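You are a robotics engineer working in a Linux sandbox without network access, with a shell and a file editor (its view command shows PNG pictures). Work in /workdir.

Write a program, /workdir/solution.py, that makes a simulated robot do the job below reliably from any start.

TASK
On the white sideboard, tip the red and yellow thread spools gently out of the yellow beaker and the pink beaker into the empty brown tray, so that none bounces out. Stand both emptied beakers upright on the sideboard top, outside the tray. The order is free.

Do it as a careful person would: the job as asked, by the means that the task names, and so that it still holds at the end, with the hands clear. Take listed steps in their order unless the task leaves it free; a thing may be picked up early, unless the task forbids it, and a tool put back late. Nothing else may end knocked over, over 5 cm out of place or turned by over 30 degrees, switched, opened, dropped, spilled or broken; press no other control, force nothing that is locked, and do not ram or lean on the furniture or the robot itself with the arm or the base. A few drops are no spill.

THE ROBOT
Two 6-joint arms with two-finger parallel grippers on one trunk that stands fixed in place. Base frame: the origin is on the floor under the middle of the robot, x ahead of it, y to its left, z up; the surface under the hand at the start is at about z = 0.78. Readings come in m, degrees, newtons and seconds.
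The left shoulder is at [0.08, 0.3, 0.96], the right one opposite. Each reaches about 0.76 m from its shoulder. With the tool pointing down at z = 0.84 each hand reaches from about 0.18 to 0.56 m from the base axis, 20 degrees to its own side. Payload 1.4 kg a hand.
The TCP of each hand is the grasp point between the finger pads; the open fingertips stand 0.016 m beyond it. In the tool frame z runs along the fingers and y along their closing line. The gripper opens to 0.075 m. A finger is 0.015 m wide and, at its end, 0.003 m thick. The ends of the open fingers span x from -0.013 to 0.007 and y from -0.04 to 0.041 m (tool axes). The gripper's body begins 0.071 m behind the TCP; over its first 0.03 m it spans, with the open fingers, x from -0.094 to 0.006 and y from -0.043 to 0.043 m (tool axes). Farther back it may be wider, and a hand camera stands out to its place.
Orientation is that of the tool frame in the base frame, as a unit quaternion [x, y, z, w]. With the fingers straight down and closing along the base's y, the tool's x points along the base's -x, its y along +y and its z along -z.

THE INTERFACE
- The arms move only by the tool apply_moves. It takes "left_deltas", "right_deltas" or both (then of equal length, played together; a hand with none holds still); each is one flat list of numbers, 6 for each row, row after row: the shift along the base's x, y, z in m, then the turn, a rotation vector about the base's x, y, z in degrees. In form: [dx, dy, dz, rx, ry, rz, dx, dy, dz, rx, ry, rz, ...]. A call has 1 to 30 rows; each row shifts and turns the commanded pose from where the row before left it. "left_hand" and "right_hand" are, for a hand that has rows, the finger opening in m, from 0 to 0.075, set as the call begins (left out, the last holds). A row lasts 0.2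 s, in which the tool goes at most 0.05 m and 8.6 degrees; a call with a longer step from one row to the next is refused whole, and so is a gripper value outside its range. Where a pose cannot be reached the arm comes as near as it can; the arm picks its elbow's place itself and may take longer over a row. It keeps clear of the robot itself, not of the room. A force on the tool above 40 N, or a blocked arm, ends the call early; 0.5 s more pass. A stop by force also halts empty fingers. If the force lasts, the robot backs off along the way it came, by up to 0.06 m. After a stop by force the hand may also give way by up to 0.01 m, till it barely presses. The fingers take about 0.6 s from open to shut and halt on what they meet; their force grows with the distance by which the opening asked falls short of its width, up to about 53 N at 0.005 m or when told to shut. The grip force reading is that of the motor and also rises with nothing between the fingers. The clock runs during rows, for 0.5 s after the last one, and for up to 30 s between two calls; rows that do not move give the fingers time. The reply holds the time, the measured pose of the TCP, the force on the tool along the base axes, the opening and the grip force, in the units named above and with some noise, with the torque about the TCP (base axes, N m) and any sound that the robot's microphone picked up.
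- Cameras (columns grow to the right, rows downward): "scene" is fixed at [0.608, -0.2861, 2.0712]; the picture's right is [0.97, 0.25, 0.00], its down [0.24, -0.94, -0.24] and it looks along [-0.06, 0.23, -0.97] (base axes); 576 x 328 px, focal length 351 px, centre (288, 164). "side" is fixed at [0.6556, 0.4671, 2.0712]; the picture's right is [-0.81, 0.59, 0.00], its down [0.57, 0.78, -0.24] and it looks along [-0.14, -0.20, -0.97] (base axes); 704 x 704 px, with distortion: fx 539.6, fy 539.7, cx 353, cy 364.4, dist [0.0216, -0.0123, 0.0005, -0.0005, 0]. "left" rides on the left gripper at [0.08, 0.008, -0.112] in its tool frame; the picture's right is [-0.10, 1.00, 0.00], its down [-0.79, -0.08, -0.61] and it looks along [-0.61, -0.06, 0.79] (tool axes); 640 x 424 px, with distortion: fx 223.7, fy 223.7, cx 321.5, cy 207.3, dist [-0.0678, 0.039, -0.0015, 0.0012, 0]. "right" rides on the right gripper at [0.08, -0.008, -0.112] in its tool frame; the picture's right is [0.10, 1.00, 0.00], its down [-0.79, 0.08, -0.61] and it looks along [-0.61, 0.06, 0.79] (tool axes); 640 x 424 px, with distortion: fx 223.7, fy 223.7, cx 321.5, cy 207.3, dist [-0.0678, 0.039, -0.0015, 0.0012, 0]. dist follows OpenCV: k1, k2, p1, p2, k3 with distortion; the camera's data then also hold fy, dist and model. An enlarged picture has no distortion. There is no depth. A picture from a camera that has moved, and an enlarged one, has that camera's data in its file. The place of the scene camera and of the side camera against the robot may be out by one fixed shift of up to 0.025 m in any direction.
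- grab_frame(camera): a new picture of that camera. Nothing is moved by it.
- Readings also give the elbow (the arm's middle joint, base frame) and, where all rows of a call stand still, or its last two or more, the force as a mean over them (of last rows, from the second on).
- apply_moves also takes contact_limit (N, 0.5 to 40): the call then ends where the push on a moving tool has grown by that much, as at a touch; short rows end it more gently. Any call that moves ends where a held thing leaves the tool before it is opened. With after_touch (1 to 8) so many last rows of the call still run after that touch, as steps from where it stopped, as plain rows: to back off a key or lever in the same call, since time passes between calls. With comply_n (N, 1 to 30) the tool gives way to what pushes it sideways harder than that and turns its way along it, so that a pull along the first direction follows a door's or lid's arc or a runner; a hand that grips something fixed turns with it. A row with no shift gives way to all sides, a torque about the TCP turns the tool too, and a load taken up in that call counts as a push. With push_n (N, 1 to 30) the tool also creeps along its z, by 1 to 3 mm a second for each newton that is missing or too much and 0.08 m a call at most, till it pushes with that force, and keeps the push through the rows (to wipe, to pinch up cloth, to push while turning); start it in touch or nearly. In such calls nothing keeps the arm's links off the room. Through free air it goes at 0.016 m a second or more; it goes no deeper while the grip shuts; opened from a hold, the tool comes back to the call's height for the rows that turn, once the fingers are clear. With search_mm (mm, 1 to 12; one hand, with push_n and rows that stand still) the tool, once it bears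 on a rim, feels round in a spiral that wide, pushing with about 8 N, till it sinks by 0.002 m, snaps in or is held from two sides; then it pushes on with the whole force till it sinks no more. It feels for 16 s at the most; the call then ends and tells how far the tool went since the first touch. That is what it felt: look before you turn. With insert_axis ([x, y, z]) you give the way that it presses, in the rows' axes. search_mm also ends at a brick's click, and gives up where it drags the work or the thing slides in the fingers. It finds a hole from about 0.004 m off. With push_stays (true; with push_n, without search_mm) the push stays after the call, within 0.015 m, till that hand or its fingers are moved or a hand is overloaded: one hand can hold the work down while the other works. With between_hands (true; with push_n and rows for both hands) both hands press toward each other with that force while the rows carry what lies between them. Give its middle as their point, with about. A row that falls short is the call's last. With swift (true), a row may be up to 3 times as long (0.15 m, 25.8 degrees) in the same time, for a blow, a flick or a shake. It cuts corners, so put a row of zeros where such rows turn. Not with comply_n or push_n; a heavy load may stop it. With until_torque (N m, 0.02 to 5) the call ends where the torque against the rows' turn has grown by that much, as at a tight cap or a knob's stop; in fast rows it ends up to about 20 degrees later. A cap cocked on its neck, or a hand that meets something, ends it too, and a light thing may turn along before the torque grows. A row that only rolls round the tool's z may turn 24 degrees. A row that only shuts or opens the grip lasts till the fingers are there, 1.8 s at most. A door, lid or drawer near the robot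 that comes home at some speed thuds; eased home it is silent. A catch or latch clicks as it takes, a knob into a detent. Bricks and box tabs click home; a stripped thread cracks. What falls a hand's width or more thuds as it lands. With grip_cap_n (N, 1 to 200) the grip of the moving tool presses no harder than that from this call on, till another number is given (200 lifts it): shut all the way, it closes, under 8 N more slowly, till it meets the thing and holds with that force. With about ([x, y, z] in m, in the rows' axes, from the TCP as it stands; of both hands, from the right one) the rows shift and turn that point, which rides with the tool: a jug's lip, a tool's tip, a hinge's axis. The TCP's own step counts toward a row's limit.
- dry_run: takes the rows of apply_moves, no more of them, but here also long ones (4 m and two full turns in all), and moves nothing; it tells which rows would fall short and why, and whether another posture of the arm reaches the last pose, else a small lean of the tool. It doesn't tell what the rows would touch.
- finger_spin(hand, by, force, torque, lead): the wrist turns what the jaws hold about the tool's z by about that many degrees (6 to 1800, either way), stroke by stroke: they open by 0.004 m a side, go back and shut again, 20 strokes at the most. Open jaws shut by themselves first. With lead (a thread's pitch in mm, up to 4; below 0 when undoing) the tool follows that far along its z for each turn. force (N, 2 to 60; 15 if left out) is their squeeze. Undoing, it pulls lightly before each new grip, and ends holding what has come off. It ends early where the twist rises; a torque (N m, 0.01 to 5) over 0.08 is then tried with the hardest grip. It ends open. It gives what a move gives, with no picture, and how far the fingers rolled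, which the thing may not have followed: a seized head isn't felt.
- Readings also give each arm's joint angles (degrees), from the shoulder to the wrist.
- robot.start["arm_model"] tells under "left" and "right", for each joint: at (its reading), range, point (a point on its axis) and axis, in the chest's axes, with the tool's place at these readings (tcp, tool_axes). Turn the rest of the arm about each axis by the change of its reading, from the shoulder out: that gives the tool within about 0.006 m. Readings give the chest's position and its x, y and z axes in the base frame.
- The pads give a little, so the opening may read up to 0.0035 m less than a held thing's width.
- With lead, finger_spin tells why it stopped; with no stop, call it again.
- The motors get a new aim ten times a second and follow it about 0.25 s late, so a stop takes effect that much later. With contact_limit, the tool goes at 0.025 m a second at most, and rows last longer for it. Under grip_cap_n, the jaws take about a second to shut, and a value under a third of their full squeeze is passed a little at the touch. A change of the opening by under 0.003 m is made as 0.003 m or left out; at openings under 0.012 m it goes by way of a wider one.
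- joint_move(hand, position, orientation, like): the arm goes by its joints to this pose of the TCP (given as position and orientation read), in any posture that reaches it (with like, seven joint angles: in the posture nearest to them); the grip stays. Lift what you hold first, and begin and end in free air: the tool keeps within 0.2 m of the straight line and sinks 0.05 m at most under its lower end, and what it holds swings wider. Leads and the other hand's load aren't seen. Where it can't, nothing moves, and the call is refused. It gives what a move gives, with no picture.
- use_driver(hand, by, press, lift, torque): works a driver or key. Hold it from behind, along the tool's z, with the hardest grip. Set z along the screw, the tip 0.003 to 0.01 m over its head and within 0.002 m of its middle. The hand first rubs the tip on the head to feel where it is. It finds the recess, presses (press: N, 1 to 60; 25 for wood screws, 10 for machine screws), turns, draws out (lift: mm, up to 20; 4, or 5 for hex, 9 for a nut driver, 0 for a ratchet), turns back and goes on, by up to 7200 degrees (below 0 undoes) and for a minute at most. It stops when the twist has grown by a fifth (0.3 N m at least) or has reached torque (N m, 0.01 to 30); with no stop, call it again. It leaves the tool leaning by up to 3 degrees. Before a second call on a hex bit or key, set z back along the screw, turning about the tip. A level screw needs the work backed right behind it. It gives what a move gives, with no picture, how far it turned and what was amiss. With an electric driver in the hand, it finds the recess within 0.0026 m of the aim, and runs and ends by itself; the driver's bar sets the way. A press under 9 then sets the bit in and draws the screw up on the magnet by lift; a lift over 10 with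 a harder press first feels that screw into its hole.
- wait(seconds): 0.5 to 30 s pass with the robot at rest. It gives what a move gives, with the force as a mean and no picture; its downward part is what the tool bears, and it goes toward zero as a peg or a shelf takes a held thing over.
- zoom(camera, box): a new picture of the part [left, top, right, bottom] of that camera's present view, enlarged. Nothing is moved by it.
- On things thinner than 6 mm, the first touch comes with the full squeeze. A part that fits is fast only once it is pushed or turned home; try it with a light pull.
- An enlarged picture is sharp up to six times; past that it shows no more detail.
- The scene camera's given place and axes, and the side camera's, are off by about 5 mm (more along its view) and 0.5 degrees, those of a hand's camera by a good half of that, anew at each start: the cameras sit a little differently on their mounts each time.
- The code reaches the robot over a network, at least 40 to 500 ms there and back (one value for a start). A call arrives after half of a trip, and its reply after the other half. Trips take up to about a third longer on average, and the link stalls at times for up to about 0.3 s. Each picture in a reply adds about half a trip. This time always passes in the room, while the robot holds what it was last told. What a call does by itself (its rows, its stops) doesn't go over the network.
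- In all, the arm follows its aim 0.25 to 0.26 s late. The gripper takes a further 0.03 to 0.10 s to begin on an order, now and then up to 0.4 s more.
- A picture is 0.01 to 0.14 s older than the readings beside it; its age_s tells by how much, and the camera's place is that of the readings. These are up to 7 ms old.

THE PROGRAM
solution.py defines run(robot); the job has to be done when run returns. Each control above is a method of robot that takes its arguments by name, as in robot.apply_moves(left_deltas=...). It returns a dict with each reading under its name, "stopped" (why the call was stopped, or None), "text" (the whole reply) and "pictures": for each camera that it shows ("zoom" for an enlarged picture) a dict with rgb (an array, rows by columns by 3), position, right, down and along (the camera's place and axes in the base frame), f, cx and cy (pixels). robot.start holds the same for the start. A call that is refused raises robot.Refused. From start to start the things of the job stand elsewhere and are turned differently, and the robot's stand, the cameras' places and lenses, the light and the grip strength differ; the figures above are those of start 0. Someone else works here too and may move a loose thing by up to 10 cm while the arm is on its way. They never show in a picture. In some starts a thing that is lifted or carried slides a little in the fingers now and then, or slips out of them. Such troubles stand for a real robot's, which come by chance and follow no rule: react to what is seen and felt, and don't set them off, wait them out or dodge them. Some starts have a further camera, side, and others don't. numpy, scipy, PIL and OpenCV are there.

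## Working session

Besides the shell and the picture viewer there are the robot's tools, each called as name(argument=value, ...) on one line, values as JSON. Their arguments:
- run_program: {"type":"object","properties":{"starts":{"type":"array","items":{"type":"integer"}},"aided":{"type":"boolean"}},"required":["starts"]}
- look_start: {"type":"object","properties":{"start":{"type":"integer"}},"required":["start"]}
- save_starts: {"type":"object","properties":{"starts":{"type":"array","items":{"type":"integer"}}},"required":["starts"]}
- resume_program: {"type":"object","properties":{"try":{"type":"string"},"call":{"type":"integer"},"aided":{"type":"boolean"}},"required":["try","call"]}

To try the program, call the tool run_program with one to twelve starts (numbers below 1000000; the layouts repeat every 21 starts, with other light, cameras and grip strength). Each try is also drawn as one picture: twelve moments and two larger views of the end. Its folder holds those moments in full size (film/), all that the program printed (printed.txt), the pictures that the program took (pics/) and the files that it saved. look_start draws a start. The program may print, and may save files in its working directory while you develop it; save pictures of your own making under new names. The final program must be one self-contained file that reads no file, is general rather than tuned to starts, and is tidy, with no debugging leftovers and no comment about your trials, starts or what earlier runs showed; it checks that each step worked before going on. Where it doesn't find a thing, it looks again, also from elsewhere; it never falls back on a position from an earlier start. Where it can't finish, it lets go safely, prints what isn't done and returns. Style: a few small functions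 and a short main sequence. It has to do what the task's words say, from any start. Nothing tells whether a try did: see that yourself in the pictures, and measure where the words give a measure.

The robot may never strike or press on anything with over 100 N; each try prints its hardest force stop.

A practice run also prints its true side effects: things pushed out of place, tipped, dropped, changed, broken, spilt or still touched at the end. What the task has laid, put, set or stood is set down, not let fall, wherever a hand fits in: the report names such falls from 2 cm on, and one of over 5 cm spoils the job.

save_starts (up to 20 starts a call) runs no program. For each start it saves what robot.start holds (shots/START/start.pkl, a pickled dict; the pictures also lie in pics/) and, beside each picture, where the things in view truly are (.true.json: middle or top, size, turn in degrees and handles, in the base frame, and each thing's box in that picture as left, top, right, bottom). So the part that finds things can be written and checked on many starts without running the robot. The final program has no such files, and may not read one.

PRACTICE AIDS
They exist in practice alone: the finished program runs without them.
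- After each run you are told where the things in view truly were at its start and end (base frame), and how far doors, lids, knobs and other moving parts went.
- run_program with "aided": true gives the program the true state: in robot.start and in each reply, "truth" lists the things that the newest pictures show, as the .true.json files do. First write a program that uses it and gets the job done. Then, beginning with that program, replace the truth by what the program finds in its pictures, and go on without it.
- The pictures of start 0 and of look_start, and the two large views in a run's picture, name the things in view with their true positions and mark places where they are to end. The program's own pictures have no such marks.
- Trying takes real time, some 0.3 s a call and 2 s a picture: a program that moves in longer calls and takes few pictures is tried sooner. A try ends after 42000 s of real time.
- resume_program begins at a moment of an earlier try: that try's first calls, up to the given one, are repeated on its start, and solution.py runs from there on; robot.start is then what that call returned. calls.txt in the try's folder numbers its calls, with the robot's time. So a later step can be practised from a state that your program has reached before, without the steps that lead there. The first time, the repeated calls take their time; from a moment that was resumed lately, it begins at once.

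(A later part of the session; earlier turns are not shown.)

run_program(starts=[72,73,74,75,76,77,78,79,80,81,82,83])

```text
start 72: the program ran to its end; ended at 187 s after 90 calls; force stops 0; side effects: none; picture: runs/030_start72/film.png
truly, at the start (base frame, m): plastic beaker middle [0.52, -0.25, 0.823], turned 0.0 degrees; catch-all tray middle [0.508, -0.029, 0.8], turned 109.0 degrees; thread spool middle [0.52, -0.25, 0.809], turned 0.0 degrees; sideboard top top [0.652, 0.045, 0.78], turned -90.0 degrees; plastic beaker middle [0.52, 0.25, 0.823], turned 0.0 degrees; thread spool middle [0.52, 0.25, 0.809], turned 0.0 degrees; toothbrush middle [0.451, 0.41, 0.787], turned -30.0 degrees; hand sanitiser bottle middle [0.41, -0.495, 0.83], turned -60.0 degrees; hand wipes pack middle [0.505, 0.52, 0.85], turned -15.0 degrees; baby wipes pack middle [0.505, 0.52, 0.807], turned 160.0 degrees; baby oil bottle middle [0.6, -0.47, 0.868], turned 0.0 degrees; sticky notes pack middle [0.455, -0.004, 0.795], turned -161.0 degrees; cotton pads pack middle [0.695, 0.462, 0.825], turned -5.0 degrees; carved money toad middle [0.735, 0.35, 0.845], turned 0.0 degrees; ballpoint pen middle [0.45, 0.637, 0.784], turned 5.0 degrees; tape roll middle [0.71, 0.15, 0.792], turned 0.0 degrees
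truly, at the end (base frame, m): plastic beaker middle [0.538, -0.255, 0.823], turned -1.0 degrees; catch-all tray middle [0.509, -0.029, 0.8], turned 109.0 degrees; thread spool middle [0.498, -0.125, 0.809], turned 162.0 degrees; sideboard top top [0.652, 0.045, 0.78], turned -90.0 degrees; plastic beaker middle [0.527, 0.25, 0.823], turned 9.0 degrees; thread spool middle [0.548, 0.009, 0.798], turned 165.0 degrees; hand sanitiser bottle middle [0.41, -0.495, 0.83], turned -60.0 degrees; ballpoint pen middle [0.45, 0.637, 0.784], turned 5.0 degrees; hand wipes pack middle [0.505, 0.52, 0.85], turned -15.0 degrees; toothbrush middle [0.451, 0.41, 0.787], turned -30.0 degrees; baby wipes pack middle [0.505, 0.52, 0.807], turned 160.0 degrees
truly, parts that move: sideboard near door turns from 0 (shut) to 100 (open) degrees: 0 at the start, 0 to 0 on the way, 0 at the end; sideboard top drawer slides from 0 (shut) to 363 (open) mm: 0 at the start, 0 to 0 on the way, 0 at the end; sideboard second drawer slides from 0 (shut) to 363 (open) mm: 0 at the start, 0 to 0 on the way, 0 at the end
Done: both spools are in the tray, both beakers stand.

start 73: the program ran to its end; ended at 195 s after 88 calls; force stops 0; side effects: none; picture: runs/030_start73/film.png
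truly, at the start (base frame, m): plastic beaker middle [0.52, -0.2, 0.823], turned 0.0 degrees; catch-all tray middle [0.511, 0.023, 0.8], turned -95.0 degrees; thread spool middle [0.52, -0.2, 0.809], turned 0.0 degrees; sideboard top top [0.652, 0.095, 0.78], turned -90.0 degrees; plastic beaker middle [0.52, 0.3, 0.823], turned 0.0 degrees; thread spool middle [0.52, 0.3, 0.809], turned 0.0 degrees; hand sanitiser bottle middle [0.41, -0.445, 0.83], turned -60.0 degrees; toothbrush middle [0.451, 0.46, 0.787], turned -30.0 degrees; baby oil bottle middle [0.6, -0.42, 0.868], turned 0.0 degrees; hand wipes pack middle [0.505, 0.57, 0.85], turned -15.0 degrees; baby wipes pack middle [0.505, 0.57, 0.807], turned 160.0 degrees; sticky notes pack middle [0.549, -0.021, 0.795], turned -5.0 degrees; tape roll middle [0.71, 0.2, 0.792], turned 0.0 degrees; carved money toad middle [0.735, 0.4, 0.845], turned 0.0 degrees; card wallet case middle [0.73, -0.42, 0.791], turned 0.0 degrees; cotton pads pack middle [0.695, 0.512, 0.825], turned -5.0 degrees
truly, at the end (base frame, m): plastic beaker middle [0.539, -0.202, 0.823], turned 2.0 degrees; catch-all tray middle [0.511, 0.023, 0.8], turned -95.0 degrees; thread spool middle [0.464, -0.101, 0.812], turned -172.0 degrees; sideboard top top [0.652, 0.095, 0.78], turned -90.0 degrees; plastic beaker middle [0.527, 0.305, 0.823], turned 1.0 degrees; thread spool middle [0.524, 0.101, 0.798], turned -70.0 degrees; hand sanitiser bottle middle [0.41, -0.445, 0.83], turned -60.0 degrees; toothbrush middle [0.451, 0.46, 0.787], turned -30.0 degrees; ballpoint pen middle [0.45, 0.687, 0.784], turned 5.0 degrees; hand wipes pack middle [0.505, 0.57, 0.85], turned -15.0 degrees
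truly, parts that move: sideboard near door turns from 0 (shut) to 100 (open) degrees: 0 at the start, 0 to 0 on the way, 0 at the end; sideboard top drawer slides from 0 (shut) to 363 (open) mm: 0 at the start, 0 to 0 on the way, 0 at the end; sideboard second drawer slides from 0 (shut) to 363 (open) mm: 0 at the start, 0 to 0 on the way, 0 at the end
Done: both spools are in the tray, both beakers stand.

start 74: the program ran to its end; ended at 208 s after 94 calls; force stops 0; side effects: none; picture: runs/030_start74/film.png
truly, at the start (base frame, m): plastic beaker middle [0.52, -0.2, 0.823], turned 0.0 degrees; catch-all tray middle [0.545, -0.047, 0.8], turned 3.0 degrees; thread spool middle [0.52, -0.2, 0.809], turned 0.0 degrees; sideboard top top [0.652, 0.095, 0.78], turned -90.0 degrees; plastic beaker middle [0.52, 0.3, 0.823], turned 0.0 degrees; thread spool middle [0.52, 0.3, 0.809], turned 0.0 degrees; hand sanitiser bottle middle [0.41, -0.445, 0.83], turned -60.0 degrees; toothbrush middle [0.451, 0.46, 0.787], turned -30.0 degrees; baby oil bottle middle [0.6, -0.42, 0.868], turned 0.0 degrees; hand wipes pack middle [0.505, 0.57, 0.85], turned -15.0 degrees; baby wipes pack middle [0.505, 0.57, 0.807], turned 160.0 degrees; tape roll middle [0.71, 0.2, 0.792], turned 0.0 degrees; carved money toad middle [0.735, 0.4, 0.845], turned 0.0 degrees; sticky notes pack middle [0.583, -0.003, 0.795], turned 93.0 degrees; card wallet case middle [0.73, -0.42, 0.791], turned 0.0 degrees; cotton pads pack middle [0.695, 0.512, 0.825], turned -5.0 degrees
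truly, at the end (base frame, m): plastic beaker middle [0.532, -0.209, 0.823], turned -1.0 degrees; catch-all tray middle [0.545, -0.047, 0.8], turned 3.0 degrees; thread spool middle [0.439, -0.01, 0.798], turned -157.0 degrees; sideboard top top [0.652, 0.095, 0.78], turned -90.0 degrees; plastic beaker middle [0.534, 0.302, 0.823], turned 2.0 degrees; thread spool middle [0.478, 0.009, 0.798], turned 160.0 degrees; hand sanitiser bottle middle [0.41, -0.445, 0.83], turned -60.0 degrees; toothbrush middle [0.451, 0.46, 0.787], turned -30.0 degrees; hand wipes pack middle [0.505, 0.57, 0.85], turned -15.0 degrees; ballpoint pen middle [0.45, 0.687, 0.784], turned 5.0 degrees; baby wipes pack middle [0.505, 0.57, 0.807], turned 160.0 degrees
truly, parts that move: sideboard near door turns from 0 (shut) to 100 (open) degrees: 0 at the start, 0 to 0 on the way, 0 at the end; sideboard top drawer slides from 0 (shut) to 363 (open) mm: 0 at the start, 0 to 0 on the way, 0 at the end
Done: both spools are in the tray, both beakers stand.

start 75: the program ran to its end; ended at 274 s after 123 calls; force stops 0; side effects: none; picture: runs/030_start75/film.png
truly, at the start (base frame, m): plastic beaker middle [0.57, -0.25, 0.823], turned 0.0 degrees; catch-all tray middle [0.531, -0.039, 0.8], turned -89.0 degrees; thread spool middle [0.57, -0.25, 0.809], turned 0.0 degrees; sideboard top top [0.702, 0.045, 0.78], turned -90.0 degrees; plastic beaker middle [0.57, 0.25, 0.823], turned 0.0 degrees; thread spool middle [0.57, 0.25, 0.809], turned 0.0 degrees; toothbrush middle [0.501, 0.41, 0.787], turned -30.0 degrees; hand sanitiser bottle middle [0.46, -0.495, 0.83], turned -60.0 degrees; hand wipes pack middle [0.555, 0.52, 0.85], turned -15.0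 degrees; baby wipes pack middle [0.555, 0.52, 0.807], turned 160.0 degrees; sticky notes pack middle [0.573, -0.079, 0.795], turned 1.0 degrees; baby oil bottle middle [0.65, -0.47, 0.868], turned 0.0 degrees; ballpoint pen middle [0.5, 0.637, 0.784], turned 5.0 degrees; cotton pads pack middle [0.745, 0.462, 0.825], turned -5.0 degrees; carved money toad middle [0.785, 0.35, 0.845], turned 0.0 degrees; tape roll middle [0.76, 0.15, 0.792], turned 0.0 degrees
truly, at the end (base frame, m): plastic beaker middle [0.579, -0.261, 0.823], turned -14.0 degrees; catch-all tray middle [0.531, -0.039, 0.8], turned -89.0 degrees; thread spool middle [0.488, -0.156, 0.798], turned -180.0 degrees; sideboard top top [0.702, 0.045, 0.78], turned -90.0 degrees; plastic beaker middle [0.587, 0.251, 0.823], turned 3.0 degrees; thread spool middle [0.613, 0.058, 0.798], turned 1.0 degrees; hand sanitiser bottle middle [0.46, -0.495, 0.83], turned -60.0 degrees
truly, parts that move: sideboard near door turns from 0 (shut) to 100 (open) degrees: 0 at the start, 0 to 0 on the way, 0 at the end; sideboard top drawer slides from 0 (shut) to 363 (open) mm: 0 at the start, 0 to 0 on the way, 0 at the end; sideboard second drawer slides from 0 (shut) to 363 (open) mm: 0 at the start, 0 to 0 on the way, 0 at the end
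there is no way to tip the pink beaker over the tray
Done: both spools are in the tray, both beakers stand.

start 76: the program ran to its end; ended at 213 s after 91 calls; force stops 0; side effects: none; picture: runs/030_start76/film.png
truly, at the start (base frame, m): plastic beaker middle [0.52, -0.25, 0.823], turned 0.0 degrees; catch-all tray middle [0.497, 0.037, 0.8], turned -96.0 degrees; thread spool middle [0.52, -0.25, 0.809], turned 0.0 degrees; sideboard top top [0.652, 0.045, 0.78], turned -90.0 degrees; plastic beaker middle [0.52, 0.25, 0.823], turned 0.0 degrees; thread spool middle [0.52, 0.25, 0.809], turned 0.0 degrees; toothbrush middle [0.451, 0.41, 0.787], turned -30.0 degrees; hand sanitiser bottle middle [0.41, -0.495, 0.83], turned -60.0 degrees; hand wipes pack middle [0.505, 0.52, 0.85], turned -15.0 degrees; baby wipes pack middle [0.505, 0.52, 0.807], turned 160.0 degrees; baby oil bottle middle [0.6, -0.47, 0.868], turned 0.0 degrees; sticky notes pack middle [0.534, -0.007, 0.795], turned -6.0 degrees; cotton pads pack middle [0.695, 0.462, 0.825], turned -5.0 degrees; carved money toad middle [0.735, 0.35, 0.845], turned 0.0 degrees; ballpoint pen middle [0.45, 0.637, 0.784], turned 5.0 degrees; tape roll middle [0.71, 0.15, 0.792], turned 0.0 degrees
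truly, at the end (base frame, m): plastic beaker middle [0.531, -0.248, 0.823], turned 7.0 degrees; catch-all tray middle [0.497, 0.037, 0.8], turned -96.0 degrees; thread spool middle [0.489, -0.066, 0.798], turned 61.0 degrees; sideboard top top [0.652, 0.045, 0.78], turned -90.0 degrees; plastic beaker middle [0.53, 0.259, 0.823], turned -2.0 degrees; thread spool middle [0.485, 0.048, 0.809], turned 95.0 degrees; hand sanitiser bottle middle [0.41, -0.495, 0.83], turned -60.0 degrees; ballpoint pen middle [0.45, 0.637, 0.784], turned 5.0 degrees; hand wipes pack middle [0.505, 0.52, 0.85], turned -15.0 degrees; toothbrush middle [0.451, 0.41, 0.787], turned -30.0 degrees
truly, parts that move: sideboard near door turns from 0 (shut) to 100 (open) degrees: 0 at the start, 0 to 0 on the way, 0 at the end; sideboard top drawer slides from 0 (shut) to 363 (open) mm: 0 at the start, 0 to 0 on the way, 0 at the end; sideboard second drawer slides from 0 (shut) to 363 (open) mm: 0 at the start, 0 to 0 on the way, 0 at the end
Done: both spools are in the tray, both beakers stand.

start 77: the program ran to its end; ended at 224 s after 90 calls; force stops 0; side effects: none; picture: runs/030_start77/film.png
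truly, at the start (base frame, m): plastic beaker middle [0.57, -0.25, 0.823], turned 0.0 degrees; catch-all tray middle [0.551, -0.001, 0.8], turned -71.0 degrees; thread spool middle [0.57, -0.25, 0.809], turned 0.0 degrees; sideboard top top [0.702, 0.045, 0.78], turned -90.0 degrees; plastic beaker middle [0.57, 0.25, 0.823], turned 0.0 degrees; thread spool middle [0.57, 0.25, 0.809], turned 0.0 degrees; toothbrush middle [0.501, 0.41, 0.787], turned -30.0 degrees; hand sanitiser bottle middle [0.46, -0.495, 0.83], turned -60.0 degrees; hand wipes pack middle [0.555, 0.52, 0.85], turned -15.0 degrees; baby wipes pack middle [0.555, 0.52, 0.807], turned 160.0 degrees; baby oil bottle middle [0.65, -0.47, 0.868], turned 0.0 degrees; sticky notes pack middle [0.604, -0.025, 0.795], turned 19.0 degrees; ballpoint pen middle [0.5, 0.637, 0.784], turned 5.0 degrees; cotton pads pack middle [0.745, 0.462, 0.825], turned -5.0 degrees; carved money toad middle [0.785, 0.35, 0.845], turned 0.0 degrees; tape roll middle [0.76, 0.15, 0.792], turned 0.0 degrees
truly, at the end (base frame, m): plastic beaker middle [0.578, -0.248, 0.823], turned 7.0 degrees; catch-all tray middle [0.55, 0.0, 0.8], turned -71.0 degrees; thread spool middle [0.509, -0.032, 0.809], turned 143.0 degrees; sideboard top top [0.702, 0.045, 0.78], turned -90.0 degrees; plastic beaker middle [0.573, 0.248, 0.823], turned 8.0 degrees; thread spool middle [0.61, 0.061, 0.798], turned 19.0 degrees; hand sanitiser bottle middle [0.46, -0.495, 0.83], turned -60.0 degrees
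truly, parts that move: sideboard near door turns from 0 (shut) to 100 (open) degrees: 0 at the start, 0 to 0 on the way, 0 at the end; sideboard top drawer slides from 0 (shut) to 363 (open) mm: 0 at the start, 0 to 0 on the way, 0 at the end; sideboard second drawer slides from 0 (shut) to 363 (open) mm: 0 at the start, 0 to 0 on the way, 0 at the end
Done: both spools are in the tray, both beakers stand.

start 78: the program ran to its end; ended at 193 s after 89 calls; force stops 0; side effects: none; picture: runs/030_start78/film.png
truly, at the start (base frame, m): plastic beaker middle [0.52, -0.3, 0.823], turned 0.0 degrees; catch-all tray middle [0.541, -0.044, 0.8], turned 94.0 degrees; thread spool middle [0.52, -0.3, 0.809], turned 0.0 degrees; sideboard top top [0.652, -0.005, 0.78], turned -90.0 degrees; plastic beaker middle [0.52, 0.2, 0.823], turned 0.0 degrees; thread spool middle [0.52, 0.2, 0.809], turned 0.0 degrees; hand sanitiser bottle middle [0.41, -0.545, 0.83], turned -60.0 degrees; toothbrush middle [0.451, 0.36, 0.787], turned -30.0 degrees; hand wipes pack middle [0.505, 0.47, 0.85], turned -15.0 degrees; baby wipes pack middle [0.505, 0.47, 0.807], turned 160.0 degrees; baby oil bottle middle [0.6, -0.52, 0.868], turned 0.0 degrees; ballpoint pen middle [0.45, 0.587, 0.784], turned 5.0 degrees; cotton pads pack middle [0.695, 0.412, 0.825], turned -5.0 degrees; sticky notes pack middle [0.497, -0.007, 0.795], turned -176.0 degrees; carved money toad middle [0.735, 0.3, 0.845], turned 0.0 degrees; tape roll middle [0.71, 0.1, 0.792], turned 0.0 degrees
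truly, at the end (base frame, m): plastic beaker middle [0.531, -0.3, 0.823], turned 0.0 degrees; catch-all tray middle [0.541, -0.044, 0.8], turned 94.0 degrees; thread spool middle [0.525, -0.114, 0.809], turned 137.0 degrees; sideboard top top [0.652, -0.005, 0.78], turned -90.0 degrees; plastic beaker middle [0.528, 0.199, 0.823], turned -8.0 degrees; thread spool middle [0.616, -0.045, 0.798], turned 162.0 degrees; hand sanitiser bottle middle [0.41, -0.545, 0.83], turned -60.0 degrees; ballpoint pen middle [0.45, 0.587, 0.784], turned 5.0 degrees; hand wipes pack middle [0.505, 0.47, 0.85], turned -15.0 degrees; toothbrush middle [0.451, 0.36, 0.787], turned -30.0 degrees; baby wipes pack middle [0.505, 0.47, 0.807], turned 160.0 degrees
truly, parts that move: sideboard near door turns from 0 (shut) to 100 (open) degrees: 0 at the start, 0 to 0 on the way, 0 at the end; sideboard top drawer slides from 0 (shut) to 363 (open) mm: 0 at the start, 0 to 0 on the way, 0 at the end; sideboard second drawer slides from 0 (shut) to 363 (open) mm: 0 at the start, 0 to 0 on the way, 0 at the end
Done: both spools are in the tray, both beakers stand.

start 79: the program ran to its end; ended at 214 s after 92 calls; force stops 0; side effects: none; picture: runs/030_start79/film.png
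truly, at the start (base frame, m): plastic beaker middle [0.52, -0.3, 0.823], turned 0.0 degrees; catch-all tray middle [0.501, -0.071, 0.8], turned 95.0 degrees; thread spool middle [0.52, -0.3, 0.809], turned 0.0 degrees; sideboard top top [0.652, -0.005, 0.78], turned -90.0 degrees; plastic beaker middle [0.52, 0.2, 0.823], turned 0.0 degrees; thread spool middle [0.52, 0.2, 0.809], turned 0.0 degrees; hand sanitiser bottle middle [0.41, -0.545, 0.83], turned -60.0 degrees; toothbrush middle [0.451, 0.36, 0.787], turned -30.0 degrees; hand wipes pack middle [0.505, 0.47, 0.85], turned -15.0 degrees; baby wipes pack middle [0.505, 0.47, 0.807], turned 160.0 degrees; baby oil bottle middle [0.6, -0.52, 0.868], turned 0.0 degrees; ballpoint pen middle [0.45, 0.587, 0.784], turned 5.0 degrees; cotton pads pack middle [0.695, 0.412, 0.825], turned -5.0 degrees; carved money toad middle [0.735, 0.3, 0.845], turned 0.0 degrees; sticky notes pack middle [0.456, -0.035, 0.795], turned -175.0 degrees; tape roll middle [0.71, 0.1, 0.792], turned 0.0 degrees
truly, at the end (base frame, m): plastic beaker middle [0.533, -0.302, 0.823], turned 1.0 degrees; catch-all tray middle [0.501, -0.071, 0.8], turned 95.0 degrees; thread spool middle [0.501, -0.106, 0.809], turned -99.0 degrees; sideboard top top [0.652, -0.005, 0.78], turned -90.0 degrees; plastic beaker middle [0.525, 0.198, 0.823], turned -8.0 degrees; thread spool middle [0.565, -0.046, 0.798], turned -36.0 degrees; hand sanitiser bottle middle [0.41, -0.545, 0.83], turned -60.0 degrees; ballpoint pen middle [0.45, 0.587, 0.784], turned 5.0 degrees; hand wipes pack middle [0.505, 0.47, 0.85], turned -15.0 degrees; toothbrush middle [0.451, 0.36, 0.787], turned -30.0 degrees; baby wipes pack middle [0.505, 0.47, 0.807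], turned 160.0 degrees
truly, parts that move: sideboard near door turns from 0 (shut) to 100 (open) degrees: 0 at the start, 0 to 0 on the way, 0 at the end; sideboard top drawer slides from 0 (shut) to 363 (open) mm: 0 at the start, 0 to 0 on the way, 0 at the end
Done: both spools are in the tray, both beakers stand.

start 80: the program ran to its end; ended at 196 s after 92 calls; force stops 0; side effects: none; picture: runs/030_start80/film.png
truly, at the start (base frame, m): plastic beaker middle [0.52, -0.25, 0.823], turned 0.0 degrees; catch-all tray middle [0.519, 0.029, 0.8], turned 101.0 degrees; thread spool middle [0.52, -0.25, 0.809], turned 0.0 degrees; sideboard top top [0.652, 0.045, 0.78], turned -90.0 degrees; plastic beaker middle [0.52, 0.25, 0.823], turned 0.0 degrees; thread spool middle [0.52, 0.25, 0.809], turned 0.0 degrees; toothbrush middle [0.451, 0.41, 0.787], turned -30.0 degrees; hand sanitiser bottle middle [0.41, -0.495, 0.83], turned -60.0 degrees; hand wipes pack middle [0.505, 0.52, 0.85], turned -15.0 degrees; baby wipes pack middle [0.505, 0.52, 0.807], turned 160.0 degrees; baby oil bottle middle [0.6, -0.47, 0.868], turned 0.0 degrees; sticky notes pack middle [0.47, 0.06, 0.795], turned -169.0 degrees; cotton pads pack middle [0.695, 0.462, 0.825], turned -5.0 degrees; carved money toad middle [0.735, 0.35, 0.845], turned 0.0 degrees; ballpoint pen middle [0.45, 0.637, 0.784], turned 5.0 degrees; tape roll middle [0.71, 0.15, 0.792], turned 0.0 degrees
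truly, at the end (base frame, m): plastic beaker middle [0.529, -0.248, 0.823], turned 3.0 degrees; catch-all tray middle [0.519, 0.029, 0.8], turned 101.0 degrees; thread spool middle [0.459, -0.007, 0.798], turned -136.0 degrees; sideboard top top [0.652, 0.045, 0.78], turned -90.0 degrees; plastic beaker middle [0.528, 0.255, 0.823], turned -3.0 degrees; thread spool middle [0.583, 0.059, 0.798], turned 103.0 degrees; hand sanitiser bottle middle [0.41, -0.495, 0.83], turned -60.0 degrees; ballpoint pen middle [0.45, 0.637, 0.784], turned 5.0 degrees; hand wipes pack middle [0.505, 0.52, 0.85], turned -15.0 degrees; toothbrush middle [0.451, 0.41, 0.787], turned -30.0 degrees; baby wipes pack middle [0.505, 0.52, 0.807], turned 160.0 degrees
truly, parts that move: sideboard near door turns from 0 (shut) to 100 (open) degrees: 0 at the start, 0 to 0 on the way, 0 at the end; sideboard top drawer slides from 0 (shut) to 363 (open) mm: 0 at the start, 0 to 0 on the way, 0 at the end; sideboard second drawer slides from 0 (shut) to 363 (open) mm: 0 at the start, 0 to 0 on the way, 0 at the end
Done: both spools are in the tray, both beakers stand.

start 81: the program ran to its end; ended at 189 s after 88 calls; force stops 0; side effects: none; picture: runs/030_start81/film.png
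truly, at the start (base frame, m): plastic beaker middle [0.52, -0.25, 0.823], turned 0.0 degrees; catch-all tray middle [0.537, -0.012, 0.8], turned -86.0 degrees; thread spool middle [0.52, -0.25, 0.809], turned 0.0 degrees; sideboard top top [0.652, 0.045, 0.78], turned -90.0 degrees; plastic beaker middle [0.52, 0.25, 0.823], turned 0.0 degrees; thread spool middle [0.52, 0.25, 0.809], turned 0.0 degrees; toothbrush middle [0.451, 0.41, 0.787], turned -30.0 degrees; hand sanitiser bottle middle [0.41, -0.495, 0.83], turned -60.0 degrees; hand wipes pack middle [0.505, 0.52, 0.85], turned -15.0 degrees; baby wipes pack middle [0.505, 0.52, 0.807], turned 160.0 degrees; baby oil bottle middle [0.6, -0.47, 0.868], turned 0.0 degrees; sticky notes pack middle [0.582, -0.049, 0.795], turned 4.0 degrees; cotton pads pack middle [0.695, 0.462, 0.825], turned -5.0 degrees; carved money toad middle [0.735, 0.35, 0.845], turned 0.0 degrees; ballpoint pen middle [0.45, 0.637, 0.784], turned 5.0 degrees; tape roll middle [0.71, 0.15, 0.792], turned 0.0 degrees
truly, at the end (base frame, m): plastic beaker middle [0.53, -0.248, 0.823], turned 0.0 degrees; catch-all tray middle [0.537, -0.012, 0.8], turned -86.0 degrees; thread spool middle [0.503, -0.119, 0.798], turned -163.0 degrees; sideboard top top [0.652, 0.045, 0.78], turned -90.0 degrees; plastic beaker middle [0.525, 0.249, 0.823], turned 0.0 degrees; thread spool middle [0.504, 0.066, 0.809], turned -166.0 degrees; hand sanitiser bottle middle [0.41, -0.495, 0.83], turned -60.0 degrees; ballpoint pen middle [0.45, 0.637, 0.784], turned 5.0 degrees; hand wipes pack middle [0.505, 0.52, 0.85], turned -15.0 degrees; toothbrush middle [0.451, 0.41, 0.787], turned -30.0 degrees; baby wipes pack middle [0.505, 0.52, 0.807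], turned 160.0 degrees
truly, parts that move: sideboard near door turns from 0 (shut) to 100 (open) degrees: 0 at the start, 0 to 0 on the way, 0 at the end; sideboard top drawer slides from 0 (shut) to 363 (open) mm: 0 at the start, 0 to 0 on the way, 0 at the end; sideboard second drawer slides from 0 (shut) to 363 (open) mm: 0 at the start, 0 to 0 on the way, 0 at the end
Done: both spools are in the tray, both beakers stand.

start 82: the program ran to its end; ended at 212 s after 91 calls; force stops 0; side effects: none; picture: runs/030_start82/film.png
truly, at the start (base frame, m): plastic beaker middle [0.52, -0.25, 0.823], turned 0.0 degrees; catch-all tray middle [0.58, -0.086, 0.8], turned 1.0 degrees; thread spool middle [0.52, -0.25, 0.809], turned 0.0 degrees; sideboard top top [0.652, 0.045, 0.78], turned -90.0 degrees; plastic beaker middle [0.52, 0.25, 0.823], turned 0.0 degrees; thread spool middle [0.52, 0.25, 0.809], turned 0.0 degrees; toothbrush middle [0.451, 0.41, 0.787], turned -30.0 degrees; hand sanitiser bottle middle [0.41, -0.495, 0.83], turned -60.0 degrees; hand wipes pack middle [0.505, 0.52, 0.85], turned -15.0 degrees; baby wipes pack middle [0.505, 0.52, 0.807], turned 160.0 degrees; baby oil bottle middle [0.6, -0.47, 0.868], turned 0.0 degrees; cotton pads pack middle [0.695, 0.462, 0.825], turned -5.0 degrees; carved money toad middle [0.735, 0.35, 0.845], turned 0.0 degrees; sticky notes pack middle [0.619, -0.043, 0.795], turned 91.0 degrees; ballpoint pen middle [0.45, 0.637, 0.784], turned 5.0 degrees; tape roll middle [0.71, 0.15, 0.792], turned 0.0 degrees
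truly, at the end (base frame, m): plastic beaker middle [0.535, -0.265, 0.823], turned 0.0 degrees; catch-all tray middle [0.58, -0.086, 0.8], turned 1.0 degrees; thread spool middle [0.571, -0.103, 0.809], turned 132.0 degrees; sideboard top top [0.652, 0.045, 0.78], turned -90.0 degrees; plastic beaker middle [0.527, 0.247, 0.823], turned 0.0 degrees; thread spool middle [0.499, -0.1, 0.809], turned -84.0 degrees; hand sanitiser bottle middle [0.41, -0.495, 0.83], turned -60.0 degrees; ballpoint pen middle [0.45, 0.637, 0.784], turned 5.0 degrees; hand wipes pack middle [0.505, 0.52, 0.85], turned -15.0 degrees; toothbrush middle [0.451, 0.41, 0.787], turned -30.0 degrees
truly, parts that move: sideboard near door turns from 0 (shut) to 100 (open) degrees: 0 at the start, 0 to 0 on the way, 0 at the end; sideboard top drawer slides from 0 (shut) to 363 (open) mm: 0 at the start, 0 to 0 on the way, 0 at the end; sideboard second drawer slides from 0 (shut) to 363 (open) mm: 0 at the start, 0 to 0 on the way, 0 at the end
Done: both spools are in the tray, both beakers stand.

start 83: the program ran to its end; ended at 212 s after 88 calls; force stops 0; side effects: none; picture: runs/030_start83/film.png
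truly, at the start (base frame, m): plastic beaker middle [0.52, -0.25, 0.823], turned 0.0 degrees; catch-all tray middle [0.504, -0.06, 0.8], turned 2.0 degrees; thread spool middle [0.52, -0.25, 0.809], turned 0.0 degrees; sideboard top top [0.652, 0.045, 0.78], turned -90.0 degrees; plastic beaker middle [0.52, 0.25, 0.823], turned 0.0 degrees; thread spool middle [0.52, 0.25, 0.809], turned 0.0 degrees; toothbrush middle [0.451, 0.41, 0.787], turned -30.0 degrees; hand sanitiser bottle middle [0.41, -0.495, 0.83], turned -60.0 degrees; hand wipes pack middle [0.505, 0.52, 0.85], turned -15.0 degrees; baby wipes pack middle [0.505, 0.52, 0.807], turned 160.0 degrees; baby oil bottle middle [0.6, -0.47, 0.868], turned 0.0 degrees; sticky notes pack middle [0.542, -0.017, 0.795], turned 92.0 degrees; cotton pads pack middle [0.695, 0.462, 0.825], turned -5.0 degrees; carved money toad middle [0.735, 0.35, 0.845], turned 0.0 degrees; ballpoint pen middle [0.45, 0.637, 0.784], turned 5.0 degrees; tape roll middle [0.71, 0.15, 0.792], turned 0.0 degrees
truly, at the end (base frame, m): plastic beaker middle [0.528, -0.25, 0.823], turned -8.0 degrees; catch-all tray middle [0.504, -0.06, 0.8], turned 2.0 degrees; thread spool middle [0.459, -0.089, 0.798], turned -143.0 degrees; sideboard top top [0.652, 0.045, 0.78], turned -90.0 degrees; plastic beaker middle [0.532, 0.247, 0.823], turned -1.0 degrees; thread spool middle [0.475, -0.015, 0.798], turned -41.0 degrees; hand sanitiser bottle middle [0.41, -0.495, 0.83], turned -60.0 degrees; ballpoint pen middle [0.45, 0.637, 0.784], turned 5.0 degrees; hand wipes pack middle [0.505, 0.52, 0.85], turned -15.0 degrees; toothbrush middle [0.451, 0.41, 0.787], turned -30.0 degrees; baby wipes pack middle [0.505, 0.52, 0.807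], turned 160.0 degrees
truly, parts that move: sideboard near door turns from 0 (shut) to 100 (open) degrees: 0 at the start, 0 to 0 on the way, 0 at the end; sideboard top drawer slides from 0 (shut) to 363 (open) mm: 0 at the start, 0 to 0 on the way, 0 at the end
Done: both spools are in the tray, both beakers stand.
```

```bash
cd /workdir && python3 - <<'E'
import numpy as np, glob
from PIL import Image, ImageDraw
# true end places as reported: tray x,y,yaw ; spools ; beakers
D={72:((.509,-.029,109),[(.498,-.125),(.548,.009)],[(.538,-.255),(.527,.25)]),
73:((.511,.023,-95),[(.464,-.101),(.524,.101)],[(.539,-.202),(.527,.305)]),
74:((.545,-.047,3),[(.439,-.01),(.478,.009)],[(.532,-.209),(.534,.302)]),
75:((.531,-.039,-89),[(.488,-.156),(.613,.058)],[(.579,-.261),(.587,.251)]),
76:((.497,.037,-96),[(.489,-.066),(.485,.048)],[(.531,-.248),(.53,.259)]),
77:((.55,0,-71),[(.509,-.032),(.61,.061)],[(.578,-.248),(.573,.248)]),
78:((.541,-.044,94),[(.525,-.114),(.616,-.045)],[(.531,-.3),(.528,.199)]),
79:((.501,-.071,95),[(.501,-.106),(.565,-.046)],[(.533,-.302),(.525,.198)]),
80:((.519,.029,101),[(.459,-.007),(.583,.059)],[(.529,-.248),(.528,.255)]),
81:((.537,-.012,-86),[(.503,-.119),(.504,.066)],[(.53,-.248),(.525,.249)]),
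82:((.58,-.086,1),[(.571,-.103),(.499,-.1)],[(.535,-.265),(.527,.247)]),
83:((.504,-.06,2),[(.459,-.089),(.475,-.015)],[(.528,-.25),(.532,.247)])}
def depth(t,p):
    a=np.radians(t[2]); d=np.subtract(p,t[:2]); l=np.array([d@[np.cos(a),np.sin(a)],d@[-np.sin(a),np.cos(a)]]); return round(1000*([.15,.1]-abs(l)).min())
for s,(t,sp,b) in D.items(): print(s,'spools inside by',[depth(t,p) for p in sp],'beaker middles outside by',[-depth(t,p) for p in b])
W=Image.new('RGB',(1600,3*380))
for i,s in enumerate(D):
    f=[x for x in sorted(glob.glob(f'runs/030_start{s}/pics/*_zoom.png'))]
    import json
    f=[x for x in f if json.load(open(x[:-4]+'.json'))['position'][2]>1.8]
    im=Image.open(f[-2]).convert('RGB'); im.thumbnail((400,380)); im=im.point(lambda v:255*(v/255)**0.7); ImageDraw.Draw(im).text((4,4),str(s),fill=(255,0,0)); W.paste(im,((i%4)*400,(i//4)*380))
W.save('t.png')
E
```

```text
72 spools inside by [58, 51] beaker middles outside by [73, 108]
73 spools inside by [22, 71] beaker middles outside by [72, 132]
74 spools inside by [46, 41] beaker middles outside by [61, 249]
75 spools inside by [34, 16] beaker middles outside by [73, 139]
76 spools inside by [47, 87] beaker middles outside by [130, 74]
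77 spools inside by [51, 23] beaker middles outside by [94, 77]
78 spools inside by [79, 25] beaker middles outside by [105, 93]
79 spools inside by [97, 34] beaker middles outside by [83, 116]
80 spools inside by [34, 31] beaker middles outside by [124, 70]
81 spools inside by [46, 70] beaker middles outside by [85, 111]
82 spools inside by [83, 69] beaker middles outside by [78, 234]
83 spools inside by [73, 54] beaker middles outside by [91, 206]Traceback (most recent call last):
  File "<stdin>", line 24, in <module>
IndexError: list index out of range
```

View /workdir/t.png

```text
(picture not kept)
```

```bash
cd /workdir/runs/030_start75 && python3 - <<'E'
from PIL import Image
import glob
fs=sorted(glob.glob('pics/*_zoom.png'))[6:12]; print(fs)
W=Image.new('RGB',(1440,640))
for i,f in enumerate(fs): W.paste(Image.open(f).convert('RGB').resize((480,320)),((i%3)*480,(i//3)*320))
W.save('/workdir/t2.png')
E
```

```text
['pics/021_zoom.png', 'pics/026_zoom.png', 'pics/029_zoom.png', 'pics/033_zoom.png', 'pics/035_zoom.png', 'pics/049_zoom.png']
```

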